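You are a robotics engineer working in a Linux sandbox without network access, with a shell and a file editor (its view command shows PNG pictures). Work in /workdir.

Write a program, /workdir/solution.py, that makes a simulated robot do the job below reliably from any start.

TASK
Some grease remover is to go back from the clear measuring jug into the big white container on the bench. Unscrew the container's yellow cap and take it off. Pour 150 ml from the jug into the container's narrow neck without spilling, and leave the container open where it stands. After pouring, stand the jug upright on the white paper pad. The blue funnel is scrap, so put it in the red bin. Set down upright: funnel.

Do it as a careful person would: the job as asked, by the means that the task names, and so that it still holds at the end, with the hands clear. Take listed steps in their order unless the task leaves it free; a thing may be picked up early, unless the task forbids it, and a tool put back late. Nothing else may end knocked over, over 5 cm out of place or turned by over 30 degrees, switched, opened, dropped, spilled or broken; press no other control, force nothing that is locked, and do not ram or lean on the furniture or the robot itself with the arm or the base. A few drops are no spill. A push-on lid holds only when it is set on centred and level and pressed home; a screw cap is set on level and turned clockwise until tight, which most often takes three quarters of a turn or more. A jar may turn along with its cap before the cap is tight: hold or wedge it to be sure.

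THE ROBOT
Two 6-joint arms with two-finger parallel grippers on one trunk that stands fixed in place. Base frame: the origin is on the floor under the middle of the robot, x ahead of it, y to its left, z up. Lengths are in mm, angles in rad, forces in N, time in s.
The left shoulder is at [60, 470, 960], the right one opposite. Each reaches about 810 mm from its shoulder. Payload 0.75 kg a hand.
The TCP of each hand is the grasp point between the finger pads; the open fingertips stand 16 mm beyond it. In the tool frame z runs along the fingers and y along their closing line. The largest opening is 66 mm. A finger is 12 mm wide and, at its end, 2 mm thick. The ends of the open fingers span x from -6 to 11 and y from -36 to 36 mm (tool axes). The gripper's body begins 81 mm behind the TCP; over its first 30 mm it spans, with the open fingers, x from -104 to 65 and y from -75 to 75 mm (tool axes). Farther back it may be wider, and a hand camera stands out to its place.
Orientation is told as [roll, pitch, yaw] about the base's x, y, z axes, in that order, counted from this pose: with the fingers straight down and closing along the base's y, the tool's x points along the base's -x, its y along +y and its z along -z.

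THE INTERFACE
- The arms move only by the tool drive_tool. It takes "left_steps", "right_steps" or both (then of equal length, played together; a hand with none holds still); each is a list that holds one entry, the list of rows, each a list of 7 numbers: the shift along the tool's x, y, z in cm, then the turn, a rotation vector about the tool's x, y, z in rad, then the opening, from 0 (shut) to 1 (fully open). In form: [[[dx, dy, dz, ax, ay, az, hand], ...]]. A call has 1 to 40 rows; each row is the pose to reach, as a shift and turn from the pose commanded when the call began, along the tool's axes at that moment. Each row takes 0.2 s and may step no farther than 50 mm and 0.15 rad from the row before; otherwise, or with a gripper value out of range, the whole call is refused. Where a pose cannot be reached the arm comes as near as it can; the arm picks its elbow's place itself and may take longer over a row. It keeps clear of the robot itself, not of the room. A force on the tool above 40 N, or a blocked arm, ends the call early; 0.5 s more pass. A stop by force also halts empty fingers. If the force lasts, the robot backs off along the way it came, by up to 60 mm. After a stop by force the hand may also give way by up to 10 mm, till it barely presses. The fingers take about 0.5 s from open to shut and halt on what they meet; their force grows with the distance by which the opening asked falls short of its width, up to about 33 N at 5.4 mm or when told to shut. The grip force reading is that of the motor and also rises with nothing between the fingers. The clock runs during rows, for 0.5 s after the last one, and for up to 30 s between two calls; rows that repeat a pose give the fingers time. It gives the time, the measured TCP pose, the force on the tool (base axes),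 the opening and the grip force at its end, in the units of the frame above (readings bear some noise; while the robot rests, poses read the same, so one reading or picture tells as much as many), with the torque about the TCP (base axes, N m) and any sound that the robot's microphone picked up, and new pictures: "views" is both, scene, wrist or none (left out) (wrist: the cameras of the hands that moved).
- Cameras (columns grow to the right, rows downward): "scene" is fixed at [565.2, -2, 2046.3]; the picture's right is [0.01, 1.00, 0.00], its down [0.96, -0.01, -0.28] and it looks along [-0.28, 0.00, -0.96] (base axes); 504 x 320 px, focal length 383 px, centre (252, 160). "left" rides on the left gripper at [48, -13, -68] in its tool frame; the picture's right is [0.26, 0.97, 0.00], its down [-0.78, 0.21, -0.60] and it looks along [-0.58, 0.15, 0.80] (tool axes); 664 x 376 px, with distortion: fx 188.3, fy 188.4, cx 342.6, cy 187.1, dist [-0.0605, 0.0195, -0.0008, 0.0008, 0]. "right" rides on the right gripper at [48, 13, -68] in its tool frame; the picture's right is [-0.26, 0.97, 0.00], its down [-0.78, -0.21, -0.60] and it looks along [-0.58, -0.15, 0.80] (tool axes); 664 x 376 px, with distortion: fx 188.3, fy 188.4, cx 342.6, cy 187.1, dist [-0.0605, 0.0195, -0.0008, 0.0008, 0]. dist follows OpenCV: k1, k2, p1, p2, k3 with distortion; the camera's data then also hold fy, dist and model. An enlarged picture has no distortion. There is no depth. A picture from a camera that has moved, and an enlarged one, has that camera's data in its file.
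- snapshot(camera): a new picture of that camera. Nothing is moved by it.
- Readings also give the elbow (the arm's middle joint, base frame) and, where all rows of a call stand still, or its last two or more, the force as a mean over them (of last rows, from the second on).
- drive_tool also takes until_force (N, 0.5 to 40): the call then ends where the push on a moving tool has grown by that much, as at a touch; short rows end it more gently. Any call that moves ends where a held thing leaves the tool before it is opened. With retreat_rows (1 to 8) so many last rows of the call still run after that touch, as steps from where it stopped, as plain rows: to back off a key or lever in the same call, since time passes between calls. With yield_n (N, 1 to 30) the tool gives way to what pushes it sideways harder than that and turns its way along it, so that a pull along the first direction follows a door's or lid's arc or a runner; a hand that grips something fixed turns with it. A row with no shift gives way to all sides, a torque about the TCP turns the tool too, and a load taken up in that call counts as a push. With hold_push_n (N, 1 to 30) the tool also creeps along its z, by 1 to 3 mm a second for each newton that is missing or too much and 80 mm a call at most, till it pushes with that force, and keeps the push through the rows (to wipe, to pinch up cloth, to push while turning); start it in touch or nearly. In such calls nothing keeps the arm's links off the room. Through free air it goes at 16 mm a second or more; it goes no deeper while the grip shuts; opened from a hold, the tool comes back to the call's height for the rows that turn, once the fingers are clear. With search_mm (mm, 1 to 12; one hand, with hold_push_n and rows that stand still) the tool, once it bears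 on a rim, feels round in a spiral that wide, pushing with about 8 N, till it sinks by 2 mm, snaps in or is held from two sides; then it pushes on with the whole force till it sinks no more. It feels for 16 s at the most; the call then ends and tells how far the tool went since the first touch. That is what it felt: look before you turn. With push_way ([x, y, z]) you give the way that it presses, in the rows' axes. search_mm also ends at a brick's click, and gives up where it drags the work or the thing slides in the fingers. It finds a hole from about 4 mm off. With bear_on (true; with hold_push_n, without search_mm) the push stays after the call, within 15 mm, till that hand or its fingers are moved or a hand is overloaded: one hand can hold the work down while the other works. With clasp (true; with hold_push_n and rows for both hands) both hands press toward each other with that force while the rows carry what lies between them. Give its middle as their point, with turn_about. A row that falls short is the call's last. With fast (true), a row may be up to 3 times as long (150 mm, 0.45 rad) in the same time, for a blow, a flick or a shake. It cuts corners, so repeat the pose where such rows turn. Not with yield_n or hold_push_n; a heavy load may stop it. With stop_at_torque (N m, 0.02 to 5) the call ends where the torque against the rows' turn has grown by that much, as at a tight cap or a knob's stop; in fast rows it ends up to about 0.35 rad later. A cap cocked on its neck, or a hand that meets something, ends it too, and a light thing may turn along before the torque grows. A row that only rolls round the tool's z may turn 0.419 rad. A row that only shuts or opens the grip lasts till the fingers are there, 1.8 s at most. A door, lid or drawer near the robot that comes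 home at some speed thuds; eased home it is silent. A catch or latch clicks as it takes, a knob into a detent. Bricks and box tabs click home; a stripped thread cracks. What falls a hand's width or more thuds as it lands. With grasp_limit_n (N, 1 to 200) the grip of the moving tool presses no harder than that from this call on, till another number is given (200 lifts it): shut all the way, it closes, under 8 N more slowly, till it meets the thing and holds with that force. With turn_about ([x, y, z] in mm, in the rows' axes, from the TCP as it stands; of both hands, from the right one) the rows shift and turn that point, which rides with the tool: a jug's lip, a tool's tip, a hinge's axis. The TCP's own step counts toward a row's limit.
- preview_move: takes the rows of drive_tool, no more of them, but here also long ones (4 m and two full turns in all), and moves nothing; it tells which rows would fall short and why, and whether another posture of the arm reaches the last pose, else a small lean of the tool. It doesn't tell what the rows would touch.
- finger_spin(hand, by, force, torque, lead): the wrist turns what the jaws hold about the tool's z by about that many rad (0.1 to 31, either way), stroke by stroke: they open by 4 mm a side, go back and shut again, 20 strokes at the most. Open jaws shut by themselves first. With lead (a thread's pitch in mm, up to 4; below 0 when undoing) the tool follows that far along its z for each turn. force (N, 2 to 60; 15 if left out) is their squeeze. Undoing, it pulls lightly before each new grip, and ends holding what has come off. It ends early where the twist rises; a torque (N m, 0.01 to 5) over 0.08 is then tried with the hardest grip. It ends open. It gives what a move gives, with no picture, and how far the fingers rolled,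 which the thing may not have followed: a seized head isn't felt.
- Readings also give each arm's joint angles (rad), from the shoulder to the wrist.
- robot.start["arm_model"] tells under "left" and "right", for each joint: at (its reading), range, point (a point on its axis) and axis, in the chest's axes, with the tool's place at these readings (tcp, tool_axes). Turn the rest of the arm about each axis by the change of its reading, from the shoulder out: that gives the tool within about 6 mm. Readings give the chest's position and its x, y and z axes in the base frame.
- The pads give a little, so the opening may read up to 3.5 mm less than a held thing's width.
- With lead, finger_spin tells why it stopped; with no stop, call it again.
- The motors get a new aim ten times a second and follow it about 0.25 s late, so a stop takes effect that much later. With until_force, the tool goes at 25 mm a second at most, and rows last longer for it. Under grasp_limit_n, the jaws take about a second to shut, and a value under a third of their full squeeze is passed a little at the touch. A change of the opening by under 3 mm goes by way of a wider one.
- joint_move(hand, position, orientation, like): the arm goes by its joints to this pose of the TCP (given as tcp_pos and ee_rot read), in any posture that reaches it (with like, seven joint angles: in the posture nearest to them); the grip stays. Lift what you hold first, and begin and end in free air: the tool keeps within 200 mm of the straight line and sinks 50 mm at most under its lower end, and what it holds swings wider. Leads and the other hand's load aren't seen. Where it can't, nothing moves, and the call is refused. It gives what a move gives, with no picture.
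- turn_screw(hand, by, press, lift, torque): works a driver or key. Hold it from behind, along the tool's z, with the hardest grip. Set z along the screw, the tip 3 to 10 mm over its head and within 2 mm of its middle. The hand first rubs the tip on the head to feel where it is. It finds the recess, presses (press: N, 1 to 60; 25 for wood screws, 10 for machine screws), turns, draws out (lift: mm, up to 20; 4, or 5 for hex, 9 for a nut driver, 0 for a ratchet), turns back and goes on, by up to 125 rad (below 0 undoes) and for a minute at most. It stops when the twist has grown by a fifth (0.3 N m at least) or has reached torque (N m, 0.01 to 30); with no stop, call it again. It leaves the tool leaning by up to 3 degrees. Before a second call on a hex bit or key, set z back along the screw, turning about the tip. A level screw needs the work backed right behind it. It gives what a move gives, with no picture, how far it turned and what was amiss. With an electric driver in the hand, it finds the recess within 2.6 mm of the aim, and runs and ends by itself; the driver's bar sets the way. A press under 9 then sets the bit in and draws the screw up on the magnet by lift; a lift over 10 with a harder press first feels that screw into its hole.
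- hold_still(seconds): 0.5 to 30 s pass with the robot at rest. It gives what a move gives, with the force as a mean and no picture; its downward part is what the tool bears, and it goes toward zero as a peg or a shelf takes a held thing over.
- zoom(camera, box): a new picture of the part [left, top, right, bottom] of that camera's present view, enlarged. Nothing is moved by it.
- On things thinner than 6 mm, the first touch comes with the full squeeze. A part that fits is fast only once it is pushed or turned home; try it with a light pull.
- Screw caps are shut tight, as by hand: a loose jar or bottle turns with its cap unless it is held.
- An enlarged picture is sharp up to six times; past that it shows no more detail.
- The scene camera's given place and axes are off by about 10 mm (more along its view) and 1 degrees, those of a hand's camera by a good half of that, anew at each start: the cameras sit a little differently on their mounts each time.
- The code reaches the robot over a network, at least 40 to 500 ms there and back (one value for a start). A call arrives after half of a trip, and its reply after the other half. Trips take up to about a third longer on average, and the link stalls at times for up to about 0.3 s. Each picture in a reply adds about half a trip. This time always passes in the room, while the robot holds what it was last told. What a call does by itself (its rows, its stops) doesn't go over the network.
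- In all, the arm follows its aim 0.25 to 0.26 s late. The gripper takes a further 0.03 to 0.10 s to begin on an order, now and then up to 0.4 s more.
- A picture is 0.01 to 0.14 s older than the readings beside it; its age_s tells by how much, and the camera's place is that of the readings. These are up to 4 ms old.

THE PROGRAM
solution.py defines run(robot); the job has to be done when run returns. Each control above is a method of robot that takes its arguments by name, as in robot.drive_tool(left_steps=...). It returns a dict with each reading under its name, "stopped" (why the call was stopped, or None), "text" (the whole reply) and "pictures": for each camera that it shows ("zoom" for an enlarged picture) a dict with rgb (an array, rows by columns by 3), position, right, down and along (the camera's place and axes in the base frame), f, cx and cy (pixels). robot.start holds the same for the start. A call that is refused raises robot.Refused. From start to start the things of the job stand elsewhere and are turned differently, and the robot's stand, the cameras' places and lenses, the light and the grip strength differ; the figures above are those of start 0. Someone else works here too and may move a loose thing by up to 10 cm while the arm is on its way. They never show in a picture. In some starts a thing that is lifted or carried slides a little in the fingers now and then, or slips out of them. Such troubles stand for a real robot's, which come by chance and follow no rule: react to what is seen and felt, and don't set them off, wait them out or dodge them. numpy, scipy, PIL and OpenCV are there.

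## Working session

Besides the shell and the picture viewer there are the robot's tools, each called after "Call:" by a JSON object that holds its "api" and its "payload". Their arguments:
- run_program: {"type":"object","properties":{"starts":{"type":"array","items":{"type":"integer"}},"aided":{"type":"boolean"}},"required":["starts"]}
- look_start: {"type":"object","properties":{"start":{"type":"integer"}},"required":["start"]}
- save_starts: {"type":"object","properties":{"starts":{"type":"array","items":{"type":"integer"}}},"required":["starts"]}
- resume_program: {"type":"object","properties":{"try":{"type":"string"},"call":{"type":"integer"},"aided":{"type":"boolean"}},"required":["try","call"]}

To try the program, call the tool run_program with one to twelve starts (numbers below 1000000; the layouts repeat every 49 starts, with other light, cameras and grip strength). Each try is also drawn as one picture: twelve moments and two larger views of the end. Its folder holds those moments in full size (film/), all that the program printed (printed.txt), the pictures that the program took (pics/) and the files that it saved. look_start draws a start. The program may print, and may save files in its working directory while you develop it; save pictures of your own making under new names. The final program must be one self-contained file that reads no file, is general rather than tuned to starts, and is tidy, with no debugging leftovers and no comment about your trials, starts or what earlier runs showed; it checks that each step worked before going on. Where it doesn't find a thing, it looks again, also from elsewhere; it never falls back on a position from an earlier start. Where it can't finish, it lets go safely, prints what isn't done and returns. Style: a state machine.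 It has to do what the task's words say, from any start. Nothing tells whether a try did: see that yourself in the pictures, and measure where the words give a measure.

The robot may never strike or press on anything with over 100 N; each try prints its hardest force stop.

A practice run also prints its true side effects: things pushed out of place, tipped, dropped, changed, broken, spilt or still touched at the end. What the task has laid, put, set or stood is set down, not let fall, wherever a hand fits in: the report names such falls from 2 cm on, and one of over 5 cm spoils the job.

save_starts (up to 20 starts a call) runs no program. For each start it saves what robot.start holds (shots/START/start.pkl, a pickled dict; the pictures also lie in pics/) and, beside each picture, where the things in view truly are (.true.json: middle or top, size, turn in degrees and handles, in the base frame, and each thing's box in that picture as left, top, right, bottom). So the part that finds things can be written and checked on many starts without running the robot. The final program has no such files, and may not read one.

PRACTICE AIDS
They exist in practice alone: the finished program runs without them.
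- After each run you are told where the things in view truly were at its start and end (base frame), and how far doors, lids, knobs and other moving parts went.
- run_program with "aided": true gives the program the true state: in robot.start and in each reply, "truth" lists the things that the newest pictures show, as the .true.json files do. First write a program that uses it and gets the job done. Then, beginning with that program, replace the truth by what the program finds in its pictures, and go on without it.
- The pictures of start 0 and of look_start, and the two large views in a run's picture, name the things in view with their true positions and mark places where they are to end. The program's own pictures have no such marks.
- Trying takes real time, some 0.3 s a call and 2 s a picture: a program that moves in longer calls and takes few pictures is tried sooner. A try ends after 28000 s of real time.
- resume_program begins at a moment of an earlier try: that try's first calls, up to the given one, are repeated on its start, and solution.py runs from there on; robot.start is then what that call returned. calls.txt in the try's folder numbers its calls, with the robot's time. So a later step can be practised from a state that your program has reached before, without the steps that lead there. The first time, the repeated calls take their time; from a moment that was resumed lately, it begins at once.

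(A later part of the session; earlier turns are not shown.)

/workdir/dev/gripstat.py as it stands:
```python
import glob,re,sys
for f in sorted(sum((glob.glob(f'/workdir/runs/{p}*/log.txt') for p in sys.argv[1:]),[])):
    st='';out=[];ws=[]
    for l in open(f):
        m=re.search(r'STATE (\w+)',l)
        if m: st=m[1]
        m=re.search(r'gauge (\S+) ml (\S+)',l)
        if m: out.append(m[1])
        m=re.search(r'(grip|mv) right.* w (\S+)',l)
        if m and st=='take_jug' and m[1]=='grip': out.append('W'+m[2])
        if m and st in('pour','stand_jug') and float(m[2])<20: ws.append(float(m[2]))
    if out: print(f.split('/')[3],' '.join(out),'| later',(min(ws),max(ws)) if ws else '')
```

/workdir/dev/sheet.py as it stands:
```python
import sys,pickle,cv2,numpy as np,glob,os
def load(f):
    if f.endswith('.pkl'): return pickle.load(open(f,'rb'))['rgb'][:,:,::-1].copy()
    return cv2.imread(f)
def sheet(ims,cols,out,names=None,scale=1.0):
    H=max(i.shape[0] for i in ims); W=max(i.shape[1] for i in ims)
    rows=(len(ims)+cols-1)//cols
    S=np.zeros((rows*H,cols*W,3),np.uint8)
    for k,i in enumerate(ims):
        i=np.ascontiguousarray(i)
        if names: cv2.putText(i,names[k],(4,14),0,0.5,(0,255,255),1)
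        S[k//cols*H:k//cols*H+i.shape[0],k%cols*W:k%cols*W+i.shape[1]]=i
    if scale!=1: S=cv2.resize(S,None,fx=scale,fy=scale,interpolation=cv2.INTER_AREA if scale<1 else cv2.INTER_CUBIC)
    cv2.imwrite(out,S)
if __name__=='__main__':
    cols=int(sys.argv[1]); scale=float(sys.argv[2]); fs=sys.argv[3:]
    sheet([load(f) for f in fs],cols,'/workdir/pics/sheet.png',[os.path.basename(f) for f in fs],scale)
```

```bash
cd /workdir; cat src/f_plan.py src/g_arm.py
```

```text
# ---------------------------------------------------------------- choosing grasps and places

BAR = np.array([77.0, 0.0, 192.0])
CAP_GRIP = 16.0
BAR_OPENING, HANDLE_OPENING, BOW_OPENING, SPOUT_OPENING = 0.8, 0.5, 0.8, 0.6
JUG_SAG = math.radians(9)
JUG_CARRY_TILT = math.radians(33)
JUG_SHOW_TILT = math.radians(24)
JUG_FAR_LOOK, JUG_NEAR_LOOK = tool([78, -118, 215], math.pi / 2, 0.95), tool([98, -70, 122], math.pi / 2, 0.58)
LIP_PLACE = np.array([-3.0, 0.0, 31.0])


class Plan(NamedTuple):
    """A grasp or a place: the tool's pose in the thing's frame and the joint path that leads to it."""
    cost: float
    side: str
    grip: np.ndarray
    path: np.ndarray
    extra: object = None


def ranked(plans):
    return sorted((plan for plan in plans if plan.cost < math.inf), key=lambda plan: plan.cost)


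def best(plans, what):
    plans = ranked(plans)
    if not plans:
        raise Setback(f"no way to {what}")
    return plans[0]


def bearing(side, p):
    return math.atan2(p[1] - SHOULDER[side][1], p[0] - SHOULDER[side][0])


def holds(room, side):
    """Grasps on the container's handle."""
    C = room.things["container"]
    for aside, dip in itertools.product(np.radians(np.arange(-84, 85, 12)), np.radians([20, 30, 42])):
        grip = tool(BAR, math.pi + aside, dip)
        for Q in traces(side, line(backed(C @ grip, 90), C @ grip)):
            yield Plan(room.cost(side, Q, BAR_OPENING, skip=("bar",)) + 0.5 * aside ** 2 + 2 * dip ** 2, side, grip, Q)


def stroke_poses(T, axis, stroke):
    return [swung(T, axis, UP * a) for a in np.linspace(0, stroke, math.ceil(abs(stroke) / 0.15) + 1)]


def hovering(T):
    return shifted(backed(T, 40), UP * 10)


def cap_path(T, axis, stroke):
    """A stroke in the air and back, one with the cap, and the lift."""
    air, arc = stroke_poses(hovering(T), axis, stroke), stroke_poses(T, axis, stroke)
    return (line(backed(T, 80), air[0])[:-1] + air + air[-2:0:-1] + line(air[0], T)[:-1] + arc[:-1]
            + line(arc[-1], shifted(backed(arc[-1], 15), UP * 35)))


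def strokes(room, side):
    """Grasps on the cap, each with the angle by which the hand can take it round."""
    C = room.things["container"]
    cap = carry(C, UP * (CAP_SEAT + CAP_GRIP))
    for stroke, aside, dip in itertools.product((1.3, 0.95, 0.7), np.radians([-40, -20, 0, 20, 40]), np.radians([27, 33, 39, 45])):
        T = tool(cap, bearing(side, cap) + aside - stroke / 2, dip)
        for Q in traces(side, cap_path(T, cap, stroke)):
            cost = room.cost(side, Q, skip=("neck",), precise=False) + 2.5 / stroke + 6 * (0.8 - dip) ** 2
            yield Plan(cost, side, inverse(C) @ T, Q, stroke)


def plan_opening(room):
    """Which hand holds the container and how, and how the other one turns the cap."""
    pairs = []
    for holder, turner in OTHER.items():
        turns = ranked(strokes(room.supposing(holder, PARK), turner))[:16]
        for hold in ranked(holds(room.supposing(turner, PARK), holder))[:5]:
            held = room.supposing(holder, hold.path[-1])
            pairs += [hold._replace(extra=plan, cost=hold.cost + plan.cost + held.cost(turner, plan.path, skip=("neck",), precise=False))
                      for plan in turns]
    return best(pairs, "hold the container and turn its cap")


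def cap_places(room, side, bare):
    """Places for the cap in the hand, on bare bench among the other things; bare(points) tells where that is."""
    load = room.loads[side]
    xy = np.array([T[:2, 3] for T in room.things.values()])
    spots = box(np.arange(xy[:, 0].min() + 15, min(xy[:, 0].max(), 540), 25), np.arange(-400, 420, 25), (BENCH,))
    free = room.distances(spots + UP * 2, ("bench",)).min(1)
    good = (free > 42) & bare(spots) & (np.abs(spots[:, 1] - SHOULDER[side][1]) < 420)
    dip = max(-math.asin(load.grip[2, 2]), math.radians(47))
    for p, gap in sorted(zip(spots[good], free[good]), key=lambda a: -a[1])[:80]:
        for aside in (-1.2, -0.6, 0, 0.6, 1.2):
            T = tool(p, bearing(side, p) + aside, dip)
            low = (carry(T @ inverse(load.grip), LOAD_BALLS["cap"][:, :3])[:, 2] - 11).min()
            T = shifted(T, UP * (BENCH - low))
            Q = trace(side, line(shifted(T, UP * 70), T), room.joints[side])
            cost = room.cost(side, Q, load=load, skip=("bench",), load_skip=("bench",)) + short_of(gap, 100, 30) + abs(p[1]) / 400
            yield Plan(cost, side, inverse(pose(p)) @ T, Q, p)


def waiting_places(room, side):
    """Poses in which a hand holds its load level, off to its own side, where it hides nothing from above."""
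    load = room.loads[side]
    for x, yaw in itertools.product((320, 400, 480), np.radians(np.arange(0, 360, 20))):
        for Q in traces(side, [pose([x, 1.2 * SHOULDER[side][1], 1120], rotz(yaw) @ load.grip[:3, :3])]):
            yield Plan(room.cost(side, Q, 0.5, load, precise=False) + np.abs(Q[0] - room.joints[side]).max(), side, load.grip, Q)


def sagged(grip):
    """The grip on the jug once its weight has bent the fingers."""
    return swung(grip, grip[:3, 3], grip[:3, 2] * JUG_SAG)


def pour_step(mouth, azimuth, tilt, onset):
    """The jug's pose on its way to the neck: the lip comes in and down as the tilt nears the onset of the flow."""
    early = max(0.0, onset - math.radians(3) - tilt)
    return pour_pose(mouth + rotz(azimuth) @ (LIP_PLACE + early * np.array([-95, 0, 60])), azimuth, tilt)


def pour_tilts(ml):
    """The tilts at which the flow sets in and at which the wanted amount has left."""
    return brim_tilt(ml - 30), brim_tilt(ml - AMOUNT - 55)


def lookouts(room, mouth, azimuth):
    """Poses in which the left camera sees the neck and the tilted jug from the side."""
    for oblique, distance, aside in itertools.product(np.radians([0, 12, 24]), (290, 250), (0, 0.25)):
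        eye = mouth + distance * heading(azimuth - math.pi / 2 + oblique) + UP * 50
        T = gaze("left", eye, mouth - 55 * heading(azimuth) + UP * 35, aside)
        for Q in traces("left", [T]):
            cost = room.cost("left", Q, precise=False) + (oblique / 0.3) ** 2 + (290 - distance) / 60 + 3 * aside
            yield Plan(cost, "left", T, Q)


def pours(room, load, near):
    """Directions in which to pour, each with its lookout."""
    mouth = carry(room.things["container"], UP * MOUTH_HEIGHT)
    onset, last = pour_tilts(room.ml)
    for azimuth in np.radians(np.arange(110, 211, 10)):
        poses = [pour_step(mouth, azimuth, tilt, onset) @ load.grip for tilt in np.linspace(JUG_SHOW_TILT, last, 8)]
        Q = trace("right", [shifted(poses[0], UP * 20)] + poses, near)
        cost = room.supposing("left", PARK).cost("right", Q, HANDLE_OPENING, load, load_skip=("neck",))
        if cost < math.inf:
            for lookout in ranked(lookouts(room.supposing("right", Q[0]), mouth, azimuth))[:1]:
                cost += lookout.cost + short_of(-np.abs(Q[0] - near).max(), -1.8, 0.3)
                yield Plan(cost, "right", load.grip, Q, (azimuth, lookout.path[0]))


def jug_places(room, load, near):
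    """Ways to stand the jug in the hand on the pad and to draw the hand away."""
    centre = carry(room.things["pad"], UP * PAD_TOP)
    for yaw in np.radians(np.arange(-170, 61, 10)):
        J = pose(centre, rotz(yaw))
        T = J @ load.grip
        Q = trace("right", line(shifted(T, UP * 70), T), near)
        cost = room.cost("right", Q, 0.15, load, load_skip=("bench", "pad", "equipment"))
        if cost < math.inf:
            away = trace("right", line(T, backed(T, 70)), Q[-1])
            cost += room.cost("right", away, HANDLE_OPENING) + short_of(-np.abs(Q[0] - near).max(), -1.5, 0.3)
            yield Plan(cost, "right", load.grip, Q, J)


def handle_grasps(room):
    """Grasps on the jug's handle from the side on which the scale is."""
    J = room.things["jug"]
    for dip in np.radians([10, 18, 26]):
        grip = tool([98, 6, 92], math.pi / 2, dip)
        for Q in traces("right", line(J @ JUG_FAR_LOOK, J @ JUG_NEAR_LOOK, backed(J @ grip, 45), J @ grip)):
            lift = trace("right", line(J @ grip, shifted(J @ sagged(grip), UP * 60)), Q[-1])
            cost = room.cost("right", Q, HANDLE_OPENING, skip=("handle",), precise=False) + short_of(abs(Q[-1, 4]), 0.4, 0.2)
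            cost += room.supposing(jug=None).cost("right", lift, 0.15, Load("jug", grip), load_skip=("bench", "pad", "stand"))
            yield Plan(cost, "right", grip, Q)


def jug_jobs(room):
    """Grasps on the jug, judged with the pour and the place on the pad that follow."""
    empty = room.supposing(jug=None)
    for grasp in ranked(handle_grasps(room)):
        load = Load("jug", sagged(grasp.grip))
        for pour in ranked(pours(empty, load, grasp.path[-1]))[:1]:
            for place in ranked(jug_places(empty, load, pour.path[0]))[:1]:
                yield grasp._replace(cost=grasp.cost + pour.cost + place.cost, extra=pour)


def overlooking(grip, distance):
    """The hand, turned as for that grip, with its camera so far from the jug and aimed at it."""
    R = grip[:3, :3]
    return pose([40, 0, 100] - R @ (LENS["right"] + distance * unit([-0.25, -0.1, 1])), R)


def jug_turns(room):
    """Ways to swivel the standing jug by the top of its handle, to where the handle is easy to take."""
    J = room.things["jug"]
    empty = room.supposing(jug=None)
    for yaw in np.radians(np.arange(-110, 1, 22)):
        after = min((plan.cost for plan in handle_grasps(room.supposing(jug=pose(J[:3, 3], rotz(yaw))))), default=math.inf)
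        by = (yaw - yaw_of(J)) % (2 * math.pi)
        for angle, lean, roll in itertools.product((by, by - 2 * math.pi), np.radians([-25, 0, 25]), (0, math.pi)):
            if after < math.inf and 0.3 < abs(angle) < 4.2:
                grip = pose([90, 0, 131], roty(lean) @ R_DOWN @ rotz(roll))
                arc = stroke_poses(J @ grip, J[:3, 3], angle)
                way_in = line(J @ overlooking(grip, 230), J @ overlooking(grip, 175), backed(arc[0], 45), arc[0])
                for Q in traces("right", way_in[:-1] + arc[:-1] + line(arc[-1], backed(arc[-1], 60))):
                    cost = empty.cost("right", Q, BOW_OPENING) + 2 * after + 0.5 * abs(angle) + 3 * lean ** 2
                    yield Plan(cost, "right", grip, Q, angle)


def funnel_places(room, load, near=None):
    """Ways to lower the funnel in the hand into the bin. It may lean on the way in, which eases the reach."""
    B = room.things["bin"]
    for y, yaw, lean in itertools.product((0, 20, 36), np.radians(np.arange(-100, -19, 10)), (0.1, 0.35)):
        F = pose(carry(B, [0, y, BIN_FLOOR]), rotz(yaw - math.atan2(load.grip[1, 2], load.grip[0, 2])))
        T = F @ load.grip
        poses = [shifted(swung(F, F[:3, 3], -np.cross(UP, heading(yaw)) * lean * t), UP * (150 + 60 * lean) * t)
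                 for t in np.linspace(1, 0, 7)]
        for Q in traces("left", [P @ load.grip for P in poses]):
            cost = room.cost("left", Q, 0.3, load, load_skip=("bench",), precise=False) + lean + y / 100
            if cost < math.inf:
                away = trace("left", line(T, shifted(backed(T, 30), UP * 20)), Q[-1])
                cost += room.cost("left", away, 0.4, precise=False) + (0 if near is None else 0.3 * np.abs(Q[0] - near).max())
                yield Plan(cost, "left", load.grip, Q, poses)


def funnel_jobs(room):
    """Grasps on the funnel's spout, judged with the place in the bin. The tab has to end along the bin."""
    F = room.things["funnel"]
    empty = room.supposing(funnel=None)
    for (dip, roll), height in itertools.product(np.radians([(62, 0), (52, 0), (50, 180), (42, 180), (35, 180)]), (108, 117)):
        grasps = []
        for aside in np.radians(np.arange(0, 360, 15)):
            grip = tool([0, 0, height], aside, dip) @ pose([0, 0, 0], rotz(roll))
            for Q in traces("left", line(backed(F @ grip, 80), F @ grip)):
                cost = room.cost("left", Q, SPOUT_OPENING, skip=("spout",)) + (height - 108) / 4
                grasps.append(Plan(cost, "left", grip, Q, aside))
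        for low, high in ((-0.1, 0.4), (0.4, 0.9), (-0.6, -0.1)):
            for grasp in ranked(plan for plan in grasps if low <= wrap(2 * plan.extra) / 2 < high)[:1]:
                for place in ranked(funnel_places(empty, Load("funnel", grasp.grip), grasp.path[-1]))[:1]:
                    yield grasp._replace(cost=grasp.cost + place.cost, extra=place)


# ---------------------------------------------------------------- driving the arms

PLAY = np.array([0.005, 0.011, 0.008, 0.006, 0.006, 0.006])
BRISK, TURNING, STEADY, GENTLE = (25, 0.11), (20, 0.08), (20, 0.06), (10, 0.04)  # mm and rad a row


class Link:
    """The robot's controls; keeps the newest readings and the arms' joint angles in the room."""

    def __init__(self, robot, room):
        self.robot, self.room, self.readings = robot, room, {}
        self.take(robot.start)

    def take(self, reply):
        self.readings.update(reply)
        for side in OTHER:
            self.room.joints[side] = np.delete(np.array(self.readings[side + "_joint angles"], float), 2)
        return reply

    def call(self, control, **arguments):
        try:
            return self.take(getattr(self.robot, control)(**arguments))
        except self.robot.Refused as refusal:
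            raise Setback(f"{control} was refused: {refusal}") from refusal

    def tool_pose(self, side):
        R = Rotation.from_euler("xyz", self.readings[side + "_ee_rot"]).as_matrix() @ R_DOWN
        return pose(self.readings[side + "_tcp_pos"], R)


class Arm:
    """One soft arm. Its aim leads the wanted joint angles by their sag and by the play that friction causes."""

    def __init__(self, link, side):
        self.link, self.room, self.side = link, link.room, side
        self.opening = 1.0
        self.rebase()

    def rebase(self):
        self.command, self.exact = self.link.tool_pose(self.side), False
        self.aim = self.goal = self.q
        self.sag, self.slack = np.zeros(6), np.zeros(6)

    def synchronise(self):
        """A move by the joints makes the commanded pose known exactly, which rows that pass a straight wrist need."""
        T, self.exact = fk(self.side, self.aim), True
        self.link.call("joint_move", hand=self.side, position=T[:3, 3].tolist(), like=np.insert(self.aim, 2, 0).tolist(),
                       orientation=Rotation.from_matrix(T[:3, :3] @ R_DOWN).as_euler("xyz").tolist())
        self.command = T

    @property
    def q(self):
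        return self.room.joints[self.side]

    @property
    def pose(self):
        return fk(self.side, self.q)

    @property
    def width(self):
        return self.link.readings[self.side + "_width"]

    @property
    def load(self):
        return self.room.loads[self.side]

    @load.setter
    def load(self, load):
        self.room.loads[self.side] = load

    def drive(self, aims):
        for first in range(0, len(aims), 30):
            chunk = aims[first:first + 30]
            poses = chain(self.side, chunk)[2]
            rows = [[*D[:3, 3] / 10, *rotvec(D[:3, :3]), self.opening] for D in inverse(self.command) @ poses]
            reply = self.link.call("drive_tool", **{self.side + "_steps": [np.array(rows).tolist()]})
            self.command, self.aim = poses[-1], chunk[-1]
            self.exact &= "out of reach" not in reply["text"]
            if reply["stopped"] or apart(self.pose, self.command) > 75 or twist(self.pose, self.command) > 0.22:
                self.rebase()
                raise Setback(f"the {self.side} arm did not get through: {reply['stopped'] or 'it fell short'}")

    def follow(self, path, pace=BRISK, free=True):
        """Follows a joint path. free: the arm now rests in free air, so that what it lags by is its sag."""
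        play = PLAY * ([1, 1.5, 1.2, 1, 1, 1] if self.load and self.load.name == "jug" else 1)
        if free:
            lag = self.aim - self.q - play * self.slack
            if abs(self.q[4]) < 0.2:  # the two rolls of a straight wrist share one axis
                lag[[3, 5]] = lag[[3, 5]].mean()
            self.sag, self.goal = np.clip(lag, -0.07, 0.07), self.q
        Q = resampled(self.side, np.vstack([self.goal, path]), *pace)
        aims = [self.aim]
        for step, q in zip(np.diff(Q, axis=0), Q[1:]):
            self.slack = np.clip(self.slack + 1.5 * step / play, -1, 1)
            aims.append(np.clip(q + self.sag + play * self.slack, Q_LO + 0.01, Q_HI - 0.01))
        self.goal = Q[-1]
        self.drive(resampled(self.side, np.array(aims), *pace)[1:])

    def path(self, poses):
        """The joint path through the poses, unless one is out of reach or the wrist would have to swing over."""
        Q = trace(self.side, poses, self.goal)
        if Q is not None:
            ends = np.vstack([self.goal, Q])
            corners, middles = (chain(self.side, rows)[2][:, :3, 3] for rows in (ends, (ends[1:] + ends[:-1]) / 2))
            if np.linalg.norm(middles - (corners[1:] + corners[:-1]) / 2, axis=1).max() < 15:
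                return Q
        raise Setback(f"the {self.side} arm can't reach that far")

    def move(self, *corners, pace=STEADY, free=True):
        self.follow(self.path(line(self.pose if free else fk(self.side, self.goal), *corners)[1:]), pace, free)

    def settle(self, T):
        """Goes to T. The wrist alone, which sticks least, takes out what is left across the fingers' direction."""
        for k in range(3):
            miss = carry(inverse(self.pose), T[:3, 3])
            if abs(miss[2]) < 3.5 and np.linalg.norm(miss) < 8 and (k or twist(self.pose, T) < 0.04):
                break
            self.move(T)
        for _ in range(2):
            across = np.cross(self.pose[:3, 2], T[:3, 3] - self.pose[:3, 3])
            if np.linalg.norm(across) > 2.5:
                self.move(swung(self.pose, backed(self.pose, HAND)[:3, 3], across / HAND), pace=GENTLE)

    def travel(self, goal, opening=None):
        """Goes round everything to the joint angles; an empty hand takes the opening on the way.

        An arm that is stopped goes back a little, and later routes run higher.
        """
        if not self.exact:
            self.synchronise()
        path = self.room.route(self.side, goal, self.width / 66 if opening is None else max(opening, self.width / 66))
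        self.opening = self.opening if opening is None else opening
        try:
            self.follow(path, STEADY if self.load else BRISK)
        except Setback:
            self.room.headroom += 40
            reached = np.abs(path - self.q).max(1).argmin()
            self.follow(path[:reached + 1][::-1][:4], GENTLE)
            raise

    def grip(self, opening):
        self.opening = opening
        self.drive(np.array([self.aim] * 3))

    def lower(self, T, press=3.0):
        """Goes down toward T and on, till the arm falls behind and pushes because its load rests on something.

        Then it eases off, so that its aim lies only press mm too deep.
        """
        def lag_and_push(height, free):
            self.move(shifted(T, UP * height), pace=GENTLE, free=free)
            return np.array([self.pose[2, 3] - T[2, 3] - height, self.link.readings[self.side + "_ft_force"][2]])

        lag_and_push(40, True)
        idle = lag_and_push(30, True)
        for height in range(26, -36, -4):
            lag, push = lag_and_push(height, False) - idle
            if lag > 8 or (lag > 1.5 and push > 5):
                lag_and_push(height + lag - press, False)
                return
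        raise Setback("nothing bears the load")
```

```bash
cd /workdir; cat src/i_pour.py; cat dev/harness.py dev/build.sh dev/tgauge.py dev/tref.py dev/lib.py dev/lg.sh
```

```text
# ---------------------------------------------------------------- pouring

HEADS, FLOWS = (54, 70), (3.0, 7.0)  # ml above the lip and ml a second, at the end of the pour and before
# Searches for the jug: how far off it may be, how many fits are tried and how many pixels each of their steps spans.
CLOSE = 4.0, 7, (6, 4, 3, 2)
NEARBY = 6.0, 6, (24, 16, 10, 10, 6, 6, 4, 3, 2)
WIDE = 20.0, 66, (40, *NEARBY[2])


class Pour:
    """A pour that the left camera steers. Poses are given in the frame in which the neck stands upright at mouth."""

    def __init__(self, eyes, arm, looker, azimuth, ml):
        self.eyes, self.arm, self.looker, self.azimuth, self.ml = eyes, arm, looker, azimuth, ml
        self.mouth = carry(eyes.room.things["container"], UP * MOUTH_HEIGHT)
        self.onset = pour_tilts(ml)[0]
        self.grip = arm.load.grip
        self.frame = self.see_container()
        eye = carry(looker.pose, LENS["left"])
        askew = np.cross(unit(self.mouth + UP * 12 - eye), unit(carry(self.frame, self.mouth) - eye))
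        if np.linalg.norm(askew) > 0.045:
            looker.move(swung(looker.pose, eye, askew))
            self.frame = self.see_container()
        self.see_neck(7.0, 0.025)

    @property
    def jug(self):
        return self.arm.pose @ inverse(self.grip)

    @property
    def clock(self):
        return self.eyes.link.readings["clock"]

    def see_container(self):
        """A first frame, from the container's top. Most of the error is a turn at the wrist, so the fit turns about it."""
        C = self.eyes.room.things["container"]
        view = self.eyes.zoom("left", self.mouth, 110)
        pivot = carry(inverse(C), backed(self.looker.pose, HAND)[:3, 3])
        score, x = best_fit(view, shape_model("container's top", C, pivot), np.zeros(7), [13, 13, 7, 0.05, 0.05, 0.045, 0], 300,
                            (16, 10, 6, 3, 2), self.eyes.covers("left", view, "container"))
        if score < 0.3:
            raise Setback("the container is not where it was")
        seen = moved(C, x, pivot)
        return pose(carry(seen, UP * MOUTH_HEIGHT), turn(np.cross(UP, seen[:3, 2]))) @ pose(-self.mouth)

    def see_neck(self, reach=3.0, sway=0.0):
        """Sets the frame right by the neck, whose rim also shows what is upright."""
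        N = self.frame @ pose(self.mouth)
        view = self.eyes.zoom("left", N[:3, 3], 45)
        score, x = best_fit(view, neck_model(N), np.zeros(6), [reach] * 3 + [sway, sway, 0], round(3 * reach), (16, 10, 6, 4, 3, 2))
        self.frame = moved(N, x, np.zeros(3)) @ pose(-self.mouth)
        if score < 0.6 or tilt_of(self.frame) > 0.16:
            raise Setback("the neck is not where it was")

    def see_jug(self, *searches):
        """Measures how the jug lies in the hand, by the first search that finds it; gives what it holds."""
        guess = self.frame @ self.jug
        for reach, tries, reaches in searches:
            view = self.eyes.zoom("left", carry(guess, [-25, 0, 65]), 70 + 1.5 * reach)
            score, x = best_fit(view, jug_model(guess, view.p, self.frame[:3, 2]), [0] * 6 + [self.ml],
                                [reach] * 3 + [reach / 180] * 3 + [30], tries, reaches, self.eyes.covers("left", view, "jug"))
            if score > 0.5:
                self.grip = inverse(inverse(self.frame) @ moved(guess, x, JUG_MIDDLE)) @ self.arm.pose
                return x[6]
        raise Setback("the jug does not show in the hand")

    def aim(self, tilt):
        return pour_step(self.mouth, self.azimuth, tilt, self.onset)

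    def miss(self):
        """From the lip to where it should be at this tilt."""
        return carry(self.aim(tilt_of(self.jug)), JUG_LIP) - carry(self.jug, JUG_LIP)

    def tilt_to(self, tilt):
        """Tilts with the whole arm."""
        now = tilt_of(self.jug)
        steps = np.linspace(now, tilt, math.ceil(abs(tilt - now) / 0.12) + 1)[1:] if tilt != now else [tilt]
        self.arm.move(*(self.aim(step) @ self.grip for step in steps), pace=GENTLE)

    def nod_to(self, tilt):
        """Tilts about the lip with the wrist alone, which moves finely; with the whole arm if that won't do."""
        J, T = self.jug, self.arm.pose
        wrist = backed(T, HAND)[:3, 3]
        lever = carry(J, JUG_LIP) - wrist
        rates = np.vstack([np.cross(np.eye(3), lever).T, 500 * unit(np.cross(UP, J[:3, 2]))])
        vector = np.linalg.lstsq(rates, [*self.miss(), 500 * (tilt - tilt_of(J))], rcond=None)[0]
        if abs(self.miss() @ unit(lever)) > 4 or abs(swung(J, wrist, vector)[2, 1]) > 0.08:
            self.tilt_to(tilt)
        else:
            self.arm.move(swung(T, wrist, vector), pace=GENTLE)

    def measure(self):
        """What the jug holds, seen at a slight tilt where the reading is steady."""
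        readings = []
        for _ in range(7):
            self.tilt_to(JUG_SHOW_TILT)
            readings.append(self.see_jug(NEARBY, WIDE))
            if len(readings) >= 3 and np.ptp(readings[-3:]) < 8:
                break
        expected, self.ml = self.ml, float(np.median(readings[-3:]))
        if abs(self.ml - expected) > 45:
            self.ml = (self.ml + expected) / 2
            raise Setback("the level is not what it should be")

    def approach(self):
        """Brings the lip over the neck, at a tilt just short of the flow."""
        ready = brim_tilt(self.ml + 45)
        for tilt in np.linspace(JUG_SHOW_TILT, ready, 5)[1:]:
            self.tilt_to(tilt)
            self.see_jug(NEARBY, WIDE)
        self.see_neck()
        for k in range(8):
            self.see_jug(CLOSE, NEARBY, WIDE)
            if np.linalg.norm(self.miss() * [1, 1, 0.6]) < 3.5 + 0.5 * k:
                return
            self.nod_to(ready)
        raise Setback("the lip does not come to rest over the neck")

    def run_down_to(self, wanted):
        """Keeps a thin stream going till the jug holds what is wanted. The head is what lies above the lip."""
        boost, history = 0.0, [(self.clock, self.ml)]
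        for _ in range(150):
            tilt = tilt_of(self.jug)
            head, pace = (np.interp(self.ml - wanted, [8, 45], ends) for ends in (HEADS, FLOWS))
            astray = np.linalg.norm(self.miss()[:2]) > 8
            self.nod_to(tilt - 0.04 if astray else np.clip(brim_tilt(self.ml - head - boost), tilt - 0.03, tilt + 0.02))
            seen = self.see_jug(CLOSE, NEARBY)
            fastest = np.interp(self.ml - brim_volume(tilt_of(self.jug)), [0, 40, 60, 80], [0.5, 3, 10, 20])
            self.ml = float(np.clip(seen, self.ml - fastest * (self.clock - history[-1][0]), self.ml + 4))
            history.append((self.clock, self.ml))
            flow = -np.polyfit(*np.array(history[-4:]).T, 1)[0]
            if self.ml - 0.8 * max(flow, 0) <= wanted:
                return
            if len(history) > 6 and not astray:
                boost = np.clip(boost + np.clip(pace + 1 - flow, -3, 0.8 * max(0, pace - flow)), -25, 30)
        raise Setback("the liquid does not run as it should")

    def dispense(self, wanted):
        """Pours; then, whatever happens, stops the stream, lets the last drop fall and takes the jug back from the neck."""
        try:
            self.approach()
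            self.run_down_to(wanted)
        finally:
            self.nod_to(tilt_of(self.jug) - 0.07)
            self.arm.grip(0.0)
            self.tilt_to(JUG_SHOW_TILT)


# ================================================================ development harness
import pickle as _pk, os as _os, glob as _gl, time as _tm, sys as _sys, traceback as _tb
np.set_printoptions(suppress=True, linewidth=200, precision=2)
_LOG = open("log.txt", "w", buffering=1); _J = [None]; _N = [0]; _CALLS = [0]; _LAST = [None]
def _log(*a):
    t = _J[0].link.readings["clock"] if _J[0] else 0
    print("%6.1f #%d" % (t, _CALLS[0]), *a, file=_LOG)
def _d(T): return "(%.0f %.0f %.0f y%.0f t%.1f)" % (*T[:3, 3], math.degrees(yaw_of(T)), math.degrees(tilt_of(T)))
def _wrap(cls, name, after):
    f = getattr(cls, name)
    def g(self, *a, **k):
        r = f(self, *a, **k); after(self, r, *a, **k); return r
    setattr(cls, name, g)
def _truth(*names):
    ts = _J[0].link.readings.get("truth") or []
    return " ".join("%s=%s y%s t%s" % (t["name"].split()[-1], t.get("centre", t.get("top")), t.get("yaw"), t.get("tilt")) for t in ts if t["name"].split()[-1] in names)
_TN = {"funnel's cone": "funnel", "bin's front": "bin", "open container": "container", "container's end": "container", "cap": "lid"}
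_take = Link.take
def _tk(self, reply):
    if reply is not self.robot.start: _CALLS[0] += 1
    if reply.get("stopped"): _log("STOP", reply["stopped"])
    if "reach" in reply.get("text", "") and reply is not self.robot.start: _log("TEXT", [l for l in reply["text"].split("\n") if "reach" in l])
    for k in reply:
        if "sound" in k and reply[k]: _log("SOUND", reply[k])
    return _take(self, reply)
Link.take = _tk
_view = Eyes.view
def _vw(self, camera, picture):
    v = _view(self, camera, picture)
    if picture is not self.lenses[camera]:
        v.raw = dict(picture=picture, T=pose(v.p, v.R), gains=self.gains[camera], camera=camera, truth=self.link.readings.get("truth"),
                     joints=dict(self.room.joints), widths={s: self.link.readings[s + "_width"] for s in OTHER})
        _LAST[0] = v
    return v
Eyes.view = _vw
_fit = fit; _BEST = {}
def fit(view, model, x0, spread, reaches, start=None, covers=()):
    r = _fit(view, model, x0, spread, reaches, start, covers)
    if reaches[-1] == 2 and r[0] >= getattr(view, "top", (-1,))[0]: view.top = (r[0], model, r[1], covers)
    return r
def _keep(tag, **more):
    v = _LAST[0]
    if v is None or not hasattr(v, "top"): return ""
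    score, (points, curves, _), x, covers = v.top; im = v.raw["picture"]["rgb"][:, :, ::-1].copy(); uv = v.project(points(x))
    for o in covers: cv2.polylines(im, [np.clip(o, -3000, 3000).astype(np.int32)], True, (0, 128, 255), 1)
    for (n, k, sg, *cov), col in zip(curves(uv, 2), [(0,255,0),(0,255,255),(255,0,255),(255,255,0),(0,0,255),(255,128,0),(255,255,255),(0,128,255)] * 2):
        if not len(sg): continue
        seg, t, _ = probes(uv, sg, 6); c = uv[seg[:, 0]] * (1 - t) + uv[seg[:, 1]] * t
        for o in cov: c = c[~within(c, o)]
        for p in c:
            if np.abs(p).max() < 3000: cv2.circle(im, tuple(((p - .5) * 16).astype(int)), 14, col, -1, cv2.LINE_AA, 4)
    if v.R[2, 1] > 0.2 and v.raw["camera"] != "scene": im = cv2.rotate(im, cv2.ROTATE_180)
    name = "v%03d_%s" % (_CALLS[0], tag.replace(" ", "").replace("'", "")); cv2.imwrite(name + ".jpg", im, [1, 88])
    raw = dict(v.raw, covers=covers, **more); raw["picture"] = dict(raw["picture"], rgb=cv2.imencode(".png", raw["picture"]["rgb"])[1])
    _pk.dump(raw, open(name + ".pk", "wb")); return name
_wrap(Eyes, "examine", lambda s, r, cam, name, guess, yaws=None: _log("examine", cam, name, _d(guess), "->", "%.2f" % r[0], _d(r[1]), _keep(name, guess=guess), _truth(_TN.get(name, name))))
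_wrap(Eyes, "refine", lambda s, r, side, name, guess, pivot, *a: _log("refine", side, name, "%.2f" % r[0], "d", carry(r[1], pivot) - carry(guess, pivot), _d(r[1]), _keep("r" + name, guess=guess), _truth(_TN.get(name, name))))
_wrap(Eyes, "gauge", lambda s, r, guess, *a: _log("gauge %.2f ml %.1f" % (r[0], r[2]), "d", carry(r[1], JUG_MIDDLE) - carry(guess, JUG_MIDDLE), _d(r[1]), _keep("gauge", guess=guess), _truth("jug")))
def _al(s, tag):
    G = fk(s.side, s.goal); _log(tag, s.side, s.pose[:3, 3].round(0), "err", (s.pose[:3, 3] - G[:3, 3]).round(1), "%.1fdeg" % math.degrees(np.linalg.norm(rotvec(s.pose[:3, :3] @ G[:3, :3].T))),
        "w %.1f" % s.width, "F", s.link.readings[s.side + "_ft_force"], "bend %.2f" % (s.q[2] - CRANK))
_wrap(Arm, "follow", lambda s, r, *a, **k: _al(s, "  mv"))
_wrap(Arm, "grip", lambda s, r, *a, **k: _al(s, "  grip"))
def _neck(f):
    def g(s, *a):
        try: f(s, *a)
        finally: _log("neck %.2f" % _LAST[0].top[0], carry(s.frame, s.mouth) - s.mouth, np.degrees(s.frame[:2, 2]), _keep("neck", mouth=s.mouth, frame=s.frame), _truth("container"))
    return g
Pour.see_neck = _neck(Pour.see_neck)
def _top(f):
    def g(s):
        F = np.eye(4)
        try: F = f(s); return F
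        finally: _log("top %.2f" % _LAST[0].top[0], carry(F, s.mouth) - s.mouth, np.degrees(F[:2, 2]), _keep("top", guess=s.eyes.room.things["container"]))
    return g
Pour.see_container = _top(Pour.see_container)
def _jug(f):
    def g(s, *a):
        r = -1; guess = s.frame @ s.jug
        try: r = f(s, *a); return r
        finally: _log("JUG %.2f ml %.1f (%.1f) tilt %.2f head %.0f roll %.1f lip" % (_LAST[0].top[0], r, s.ml, math.degrees(tilt_of(s.jug)), s.ml - brim_volume(tilt_of(s.jug)), math.degrees(s.jug[2, 1])),
                      ((carry(s.jug, JUG_LIP) - s.mouth) @ rotz(s.azimuth)).round(1), _keep("jug", guess=guess, frame=s.frame, ml=s.ml), _truth("jug"))
    return g
Pour.see_jug = _jug(Pour.see_jug)
_choose = Job.choose
def _ch(s):
    s.done |= set(SKIP); return _choose(s)
Job.choose = _ch
_best = best
def best(plans, what):
    p = _best(plans, what); _log("plan", what, p.side, "%.1f" % p.cost); return p

def run(robot):
    key = "%.1f_%s" % (robot.start["clock"], robot.start["right_tcp_pos"])
    state, job = "survey", None
    if robot.start["clock"] > 0:
        for f in sorted(_gl.glob("/workdir/runs/*/state_*.pkl"), reverse=True):
            with open(f, "rb") as h:
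                t, p = _pk.load(h).split("_")
                if abs(float(t) - robot.start["clock"]) < 0.35 and np.abs(np.array(eval(p)) - robot.start["right_tcp_pos"]).max() < 3:
                    state, _CALLS[0], job = _load(h, robot); _J[0] = job; job.link.take(robot.start); _log("RESUMED", f); break
        assert job, "no saved state for " + key
    job = _J[0] = job or Job(robot); t0 = _tm.time(); setbacks = 0
    for _ in range(150):
        _log("STATE", state, "cpu %.0f real %.0f" % (_tm.process_time(), _tm.time() - t0))
        _save(job, state)
        if state == "end" or state in STOP_AT: break
        try:
            state = getattr(job, state)()
        except Setback as trouble:
            _log("SETBACK", trouble); print("#%d %s:" % (_CALLS[0], state), end=" "); setbacks += 1
            if setbacks > MAX_SETBACKS: print(trouble); break
            state = job.recover(trouble)
    job.report(); print("ml", job.full, job.room.ml, "real %.0f" % (_tm.time() - t0))
class _P(_pk.Pickler):
    def persistent_id(self, o):
        if o is _J[0].link.robot: return "robot"
        if isinstance(o, type) and o.__name__ in globals() and globals()[o.__name__] is o and o.__module__ == Job.__module__: return o.__name__
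def _save(job, state):
    r = job.link.readings
    with open("state_%03d_%s.pkl" % (_CALLS[0], state), "wb") as h:
        _pk.dump("%.1f_%s" % (r["clock"], r["right_tcp_pos"]), h); r.pop("pictures", None); _P(h, 2).dump((state, _CALLS[0], job))
def _load(h, robot):
    class U(_pk.Unpickler):
        def persistent_load(self, i): return robot if i == "robot" else globals()[i]
    return U(h).load()
#!/bin/bash
# build.sh final | build.sh dev [stop states] [max setbacks]
cd /workdir; cat src/*.py > solution.py
if [ "$1" != final ]; then cat dev/harness.py >> solution.py; echo "STOP_AT = '$2'.split(); MAX_SETBACKS = ${3:-99}; SKIP = '$4'.split()" >> solution.py; fi
python3 -m py_compile solution.py && wc -l solution.py; rm -rf __pycache__
exec(open('/workdir/dev/tref.py').read())
def items():
    out=[]
    for f in sorted(sum((glob.glob(f'/workdir/runs/{p}*/log.txt') for p in sys.argv[1].split(',')),[])):
        k=0
        for l in open(f):
            if 'STATE' in l: k=0
            m=re.search(r'gauge (\S+) ml (\S+) d \[(.*?)\].*(v\d+_gauge)',l)
            if m: out.append((f[len('/workdir/runs/'):-7]+m[4]+'.pk',k,float(m[1]),np.array(m[3].split(),float))); k+=1
    return out
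def go(it):
    v,d=PK(it[0]); G=d['guess']; reach=(18,10,10,10)[it[1]]; model=jug_model(G,v.p)
    sc,x=max((best_fit(v,model,[0]*6+[307],[reach]*3+[.015+reach/500]*2+[.05,15],n,R,d['covers']) for n,R in ((50,(40,24,16,10,10,6,6,4,3,2)),(60,(16,10,6,6,4,3,2)))),key=lambda a:a[0])
    cv2.imwrite('/tmp/g_%s.png'%it[0][:-9].replace('/','_'),overlay(v,d,model,x,d['covers']))
    return '%s k%d %.2f -> %.2f ml %.0f diff %s eye %s'%(it[0][:-9],it[1],it[2],sc,x[6],(x[:3]-it[3]).round().astype(int),carry(inverse(moved(G,x,JUG_MIDDLE)),v.p).round().astype(int))
if __name__=='__main__':
    for r in Pool(2).map(go,items(),1): print(r)
exec(open('/workdir/dev/lib.py').read())
from multiprocessing import Pool
import re
def firsts(tag,states):
    out=[]
    for f in sorted(glob.glob('/workdir/runs/03[0-9]_*/log.txt')+glob.glob('/workdir/runs/04[0-9]_*/log.txt')):
        new=False; seen=0
        for l in open(f):
            m=re.search(r'STATE (\w+)',l)
            if m: new=m[1] in states
            m=re.search(r'(v\d+_%s)\b'%tag,l)
            if m and new and seen<2: out.append(f[len('/workdir/runs/'):-7]+m[1]+'.pk'); new=False; seen+=1
    return out
def truepose(d,name,back=0):
    for t in d['truth'] or []:
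        if t['name'].endswith(name): a=math.radians(t['yaw']); return pose(np.array([*t['centre'][:2],800.])-back*heading(a),rotz(a))
import glob,sys,os,json,pickle,time
for _f in sorted(glob.glob('/workdir/src/*.py')): exec(compile(open(_f).read(),_f,'exec'))
sys.path.insert(0,'/workdir/dev')
from sheet import sheet
np.set_printoptions(suppress=True,linewidth=200)
L=json.load(open('/workdir/dev/layouts.json'))
def P(f): return pickle.load(open(f if f.startswith('/') else '/workdir/runs/'+f,'rb'))
def true_room(s):
    r=Room()
    for n,(x,y,a) in L[str(s)].items():
        a=math.radians(a); r.things[n]=pose(np.array([x,y,800.])-heading(a)*{'jug':14,'funnel':10}.get(n,0),rotz(a))
    return r
D=lambda a: int(round(math.degrees(a)))
def azdip(T): return D(math.atan2(T[1,2],T[0,2])),D(-math.asin(T[2,2]))
def PK(pat):
    f=sorted(glob.glob('/workdir/runs/'+pat))[0]; d=pickle.load(open(f,'rb')); d['picture']['rgb']=cv2.imdecode(d['picture']['rgb'],1); d['file']=f
    return View(d['picture'],d['T'],d['gains']),d
def overlay(v,d,model,x,covers=()):
    points,curves,_=model; im=d['picture']['rgb'][:,:,::-1].copy(); uv=v.project(points(x))
    for (n,k,sg,*cov),col in zip(curves(uv,2),[(0,255,0),(0,255,255),(255,0,255),(255,255,0),(0,0,255),(255,128,0),(255,255,255),(0,128,255)]*2):
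        if not len(sg): continue
        seg,t,_=probes(uv,sg,6); c=uv[seg[:,0]]*(1-t)+uv[seg[:,1]]*t
        for o in list(cov)+list(covers): c=c[~within(c,o)]
        for p in c:
            if np.abs(p).max()<3000: cv2.circle(im,tuple(((p-.5)*16).astype(int)),14,col,-1,cv2.LINE_AA,4)
    return cv2.rotate(im,cv2.ROTATE_180) if v.R[2,1]>.2 and d['camera']!='scene' else im
def state(pat):
    f=sorted(glob.glob('/workdir/runs/'+pat))[0]
    class U(pickle.Unpickler):
        def persistent_load(s,i): return None if i=='robot' else globals()[i]
    h=open(f,'rb'); pickle.load(h); return U(h).load()[2]
def picture(pat):
    f=sorted(glob.glob('/workdir/runs/'+pat+'.json'))[-1]; d=json.load(open(f)); d['rgb']=cv2.imread(f[:-4]+'png')[:,:,::-1].copy(); return d
def _dd(T): return "(%.0f %.0f %.0f y%.0f t%.1f)" % (*T[:3, 3], math.degrees(yaw_of(T)), math.degrees(tilt_of(T)))
#!/bin/bash
# lg.sh RUN from_call [to_call] [grep -v pattern]
r=$(ls -d /workdir/runs/$1* | head -1)
awk -v a=${2:-0} -v b=${3:-9999} '{n=substr($2,2)+0; if(n>=a&&n<=b) print}' $r/log.txt | grep -v -E "${4:-^$}" | sed -E 's/ +/ /g; s/\[ /[/g; s/v[0-9]{3}_[a-z]+ //; s/\.0\b//g' | cut -c1-170
```

```bash
cd /workdir; for f in runs/03[5-9]*/log.txt; do echo -n "$(basename $(dirname $f)) "; grep -E "gauge|STATE take_jug" $f | sed -E 's/.*STATE.*/|/; s/.*gauge ([0-9.]+) ml ([0-9.]+) d \[(.*)\] \(.* t([0-9.]+)\).*/\1 \2 [\3] t\4/; s/\.[0-9]+ +/ /3g; s/ +/ /g' | tr '\n' ';'; echo; done | cut -c1-220; python3 dev/gripstat.py 035 036 039 | cut -c1-150
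```

```text
035_start12 |;|;0.75 300.8 [6 0 8.47] t2.2;0.56 305.5 [-1 -8 -9.29] t0.4;0.63 304.8 [-0 0 -0.41] t0.7;
035_start13 |;|;0.77 298.9 [21 4 1.66] t1.0;0.45 330.5 [-8 3 -6.26] t3.8;|;|;0.73 140.6 [15 0 13.19] t1.3;0.37 139.3 [-8 0 -5 ] t1.3;
035_start14 |;|;0.67 264.1 [ 9 -1 7 ] t3.2;0.38 321.2 [ 3. -2 -0.23] t1.6;
035_start15 |;|;0.74 305.9 [ 3 -10 9.03] t2.2;0.34 323.0 [ 2 10 -3.81] t1.1;0.39 333.3 [-4 -0 0.24] t1.9;
035_start16 |;0.64 302.7 [-17 -12 -1.64] t2.3;0.52 286.3 [-1 5 3.71] t3.0;
035_start17 |;0.68 319.6 [ 36 -26 -9.61] t4.9;0.32 309.8 [ 5 -3 -1.12] t7.4;
035_start18 |;0.64 298.1 [ 1 15 24.96] t6.0;0.53 281.2 [ 11 -12 -2.97] t6.6;0.53 291.7 [ 0 0 -0.22] t5.8;
035_start19 
035_start20 |;0.72 303.9 [ -7 -6 -10.71] t3.1;0.50 306.1 [10 -5 4.01] t2.0;
035_start21 |;|;|;|;|;
035_start22 |;|;|;|;|;
035_start6 |;0.67 306.9 [-8 6 12 ] t2.7;0.38 296.7 [ 5 -5 0.92] t3.4;
036_start17 |;0.75 301.3 [-16 -6 -8.15] t4.1;0.38 284.4 [ 7 -2 -3.07] t4.7;
036_start18 |;0.66 300.9 [ 4 17 24.35] t5.8;0.54 287.3 [ 12 -13 -3.68] t5.9;0.57 290.3 [1 0 1.25] t6.1;
036_start19 |;0.79 301.2 [-10 -4 -5.92] t4.7;0.63 306.1 [ 11 -13 2.44] t4.7;0.52 313.6 [1 1 0.46] t5.4;
036_start21 |;|;0.76 301.7 [-7 0 5.64] t1.4;0.47 284.3 [0 2 2.47] t2.0;
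036_start22 |;|;0.73 304.2 [-24 -3 -7 ] t2.1;0.60 296.1 [2 8. 5.93] t0.4;
036_start23 |;|;0.75 305.6 [-1 -8 -9.75] t2.6;0.48 314.1 [-7 5 -1.77] t2.9;
036_start24 |;0.70 305.8 [ -5 -13 -2.69] t0.9;0.36 306.8 [4 3 3.99] t1.9;
036_start25 |;0.70 300.6 [ 0 -6 -1 ] t2.1;0.41 300.5 [ 3 -1. 1.87] t2.3;
036_start27 |;|;0.74 301.8 [ 3 -1 1.08] t1.3;0.50 278.5 [ 0 -1 -4.24] t0.3;
036_start28 |;|;0.74 305.6 [-6 0 1.07] t0.8;0.60 306.2 [ 5 -2 -0.99] t1.7;
036_start29 |;|;0.73 300.0 [ 3 -3 -4.69] t1.4;0.43 336.8 [-10 7 -0.13] t4.6;0.62 303.3 [ 3 -1 0 ] t2.7;
036_start32 |;|;0.68 270.3 [-27 -5 -10.59] t3.1;0.62 305.5 [ 1 13 5.94] t1.1;0.62 305.0 [1 0 0.38] t1.3;
037_start19 
037_start26 
037_start3 
037_start30 
037_start31 
037_start33 
037_start34 
037_start35 
037_start36 
037_start37 
037_start38 
037_start5 
038_start52 
038_start53 
038_start58 
038_start60 
038_start61 
038_start68 
038_start75 
038_start76 
038_start83 
038_start86 
039_start31 |;|;0.73 298.9 [-8 4 7.32] t2.9;0.56 307.9 [3 0 2.58] t3.6;
039_start33 |;|;0.54 327.0 [15 30 14.75] t4.8;0.30 321.3 [ 7 4 -11.53] t5.5;0.22 343.4 [-2 -0 0.02] t3.8;|;|;|;|;
039_start34 |;0.64 305.7 [6 3 2.24] t1.8;0.47 272.1 [-1 -2 -0.18] t2.3;
039_start35 |;|;0.75 305.2 [ 26 -10 -2.44] t1.6;0.46 299.0 [-11 4 -6.25] t1.9;0.64 304.4 [ 0 -1 -0.68] t2.0;
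039_start36 |;|;0.64 267.2 [-2 2 2.44] t3.2;0.70 306.6 [1 2 5.56] t4.1;
039_start37 |;|;0.76 300.5 [19 5 16.32] t4.7;0.41 319.4 [-9 10 -3.95] t5.7;0.66 281.5 [-1 0 -0 ] t6.1;
039_start38 |;0.77 299.7 [7 4 8.52] t1.8;0.58 281.8 [-1 -2 -0.16] t3.4;
039_start49 |;0.75 305.6 [ 8 -2 3.71] t2.4;0.39 294.2 [-11 10 0.64] t1.3;0.70 304.3 [-1 -0 -1.46] t1.4;
039_start50 |;|;0.67 323.8 [20 5 8.43] t1.7;0.62 310.8 [ -2 -12 -3.37] t2.3;0.66 306.4 [ 0 -0 0.27] t2.3;
039_start51 |;0.71 304.9 [11 -0 9.27] t2.2;0.32 282.6 [-6 8 1.08] t2.8;
039_start54 |;0.71 306.1 [-12 8 -10.36] t4.1;0.28 299.8 [ -4 -24 -7.04] t5.8;0.48 309.4 [19 3 2.76] t3.2;0.50 290.7 [ 1 -1 -0.33] t3.5;
039_start56 |;0.77 296.1 [ 5 18 -0 ] t0.4;0.53 307.9 [ -0 -8 -11.02] t2.7;
035_start12 0.75 0.56 0.63 W6.2 | later (5.6, 5.6)
035_start13 0.77 0.45 W5.7 0.73 0.37 W6.5 | later (4.6, 6.2)
035_start14 0.67 0.38 W7.0 | later (6.0, 6.2)
035_start15 0.74 0.34 0.39 W9.6 | later (8.4, 9.3)
035_start16 0.64 0.52 W8.1 | later (6.2, 6.2)
035_start17 0.68 0.32 W8.2 | later (7.6, 8.2)
035_start18 0.64 0.53 0.53 W4.2 | later 
035_start20 0.72 0.50 W8.3 | later (9.4, 10.4)
035_start6 0.67 0.38 W6.6 | later (5.8, 6.1)
036_start17 0.75 0.38 W7.6 | later (5.9, 6.3)
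036_start18 0.66 0.54 0.57 W4.8 | later (4.6, 4.8)
036_start19 0.79 0.63 0.52 W9.6 | later (9.4, 9.6)
036_start21 0.76 0.47 W5.6 | later (5.2, 5.6)
036_start22 0.73 0.60 W8.1 | later (5.1, 8.4)
036_start23 0.75 0.48 W9.6 | later (9.3, 9.6)
036_start24 0.70 0.36 W8.8 | later (8.2, 8.5)
036_start25 0.70 0.41 W6.5 | later (3.1, 5.9)
036_start27 0.74 0.50 W5.8 | later (5.8, 6.1)
036_start28 0.74 0.60 W6.0 | later (4.3, 5.3)
036_start29 0.73 0.43 0.62 W7.0 | later (3.5, 5.5)
036_start32 0.68 0.62 0.62 W8.2 | later (8.0, 8.5)
039_start31 0.73 0.56 W6.5 | later (6.1, 6.3)
039_start33 0.54 0.30 0.22 W3.0 | later (1.0, 3.1)
039_start34 0.64 0.47 W8.4 | later (8.0, 8.4)
039_start35 0.75 0.46 0.64 W10.1 | later (9.3, 9.6)
039_start36 0.64 0.70 W6.6 | later (5.9, 6.3)
039_start37 0.76 0.41 0.66 W6.4 | later (6.2, 6.2)
039_start38 0.77 0.58 W6.5 | later (6.1, 6.1)
039_start49 0.75 0.39 0.70 W6.5 | later (6.0, 6.2)
039_start50 0.67 0.62 0.66 W6.5 | later (6.1, 6.5)
039_start51 0.71 0.32 W8.1 | later (3.2, 4.6)
039_start54 0.71 0.28 0.48 0.50 W8.8 | later (8.4, 9.1)
039_start56 0.77 0.53 W9.0 | later (8.2, 8.6)
```

```bash
cd /workdir; ls runs | tail -40 | tr '\n' ' '; ls runs/039*33*/ | grep gauge; python3 dev/sheet.py 3 0.8 $(ls runs/039*_33/v*gauge.jpg | head -3) $(ls runs/039*_54/v*gauge.jpg | head -3)
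```

```text
036_start24 036_start25 036_start27 036_start28 036_start29 036_start32 037_start19 037_start26 037_start3 037_start30 037_start31 037_start33 037_start34 037_start35 037_start36 037_start37 037_start38 037_start5 038_start52 038_start53 038_start58 038_start60 038_start61 038_start68 038_start75 038_start76 038_start83 038_start86 039_start31 039_start33 039_start34 039_start35 039_start36 039_start37 039_start38 039_start49 039_start50 039_start51 039_start54 039_start56 v113_gauge.jpg
v113_gauge.pk
v115_gauge.jpg
v115_gauge.pk
v117_gauge.jpg
v117_gauge.pkls: cannot access 'runs/039*_33/v*gauge.jpg': No such file or directory
ls: cannot access 'runs/039*_54/v*gauge.jpg': No such file or directory
Traceback (most recent call last):
  File "/workdir/dev/sheet.py", line 17, in <module>
    sheet([load(f) for f in fs],cols,'/workdir/pics/sheet.png',[os.path.basename(f) for f in fs],scale)
    ~~~~~^^^^^^^^^^^^^^^^^^^^^^^^^^^^^^^^^^^^^^^^^^^^^^^^^^^^^^^^^^^^^^^^^^^^^^^^^^^^^^^^^^^^^^^^^^^^^^
  File "/workdir/dev/sheet.py", line 6, in sheet
    H=max(i.shape[0] for i in ims); W=max(i.shape[1] for i in ims)
ValueError: max() iterable argument is empty
```

```bash
cd /workdir; python3 dev/sheet.py 3 0.8 $(ls runs/039_start33/v*gauge.jpg | head -3) $(ls runs/039_start54/v*gauge.jpg | head -3)
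```

```text
(no output)
```

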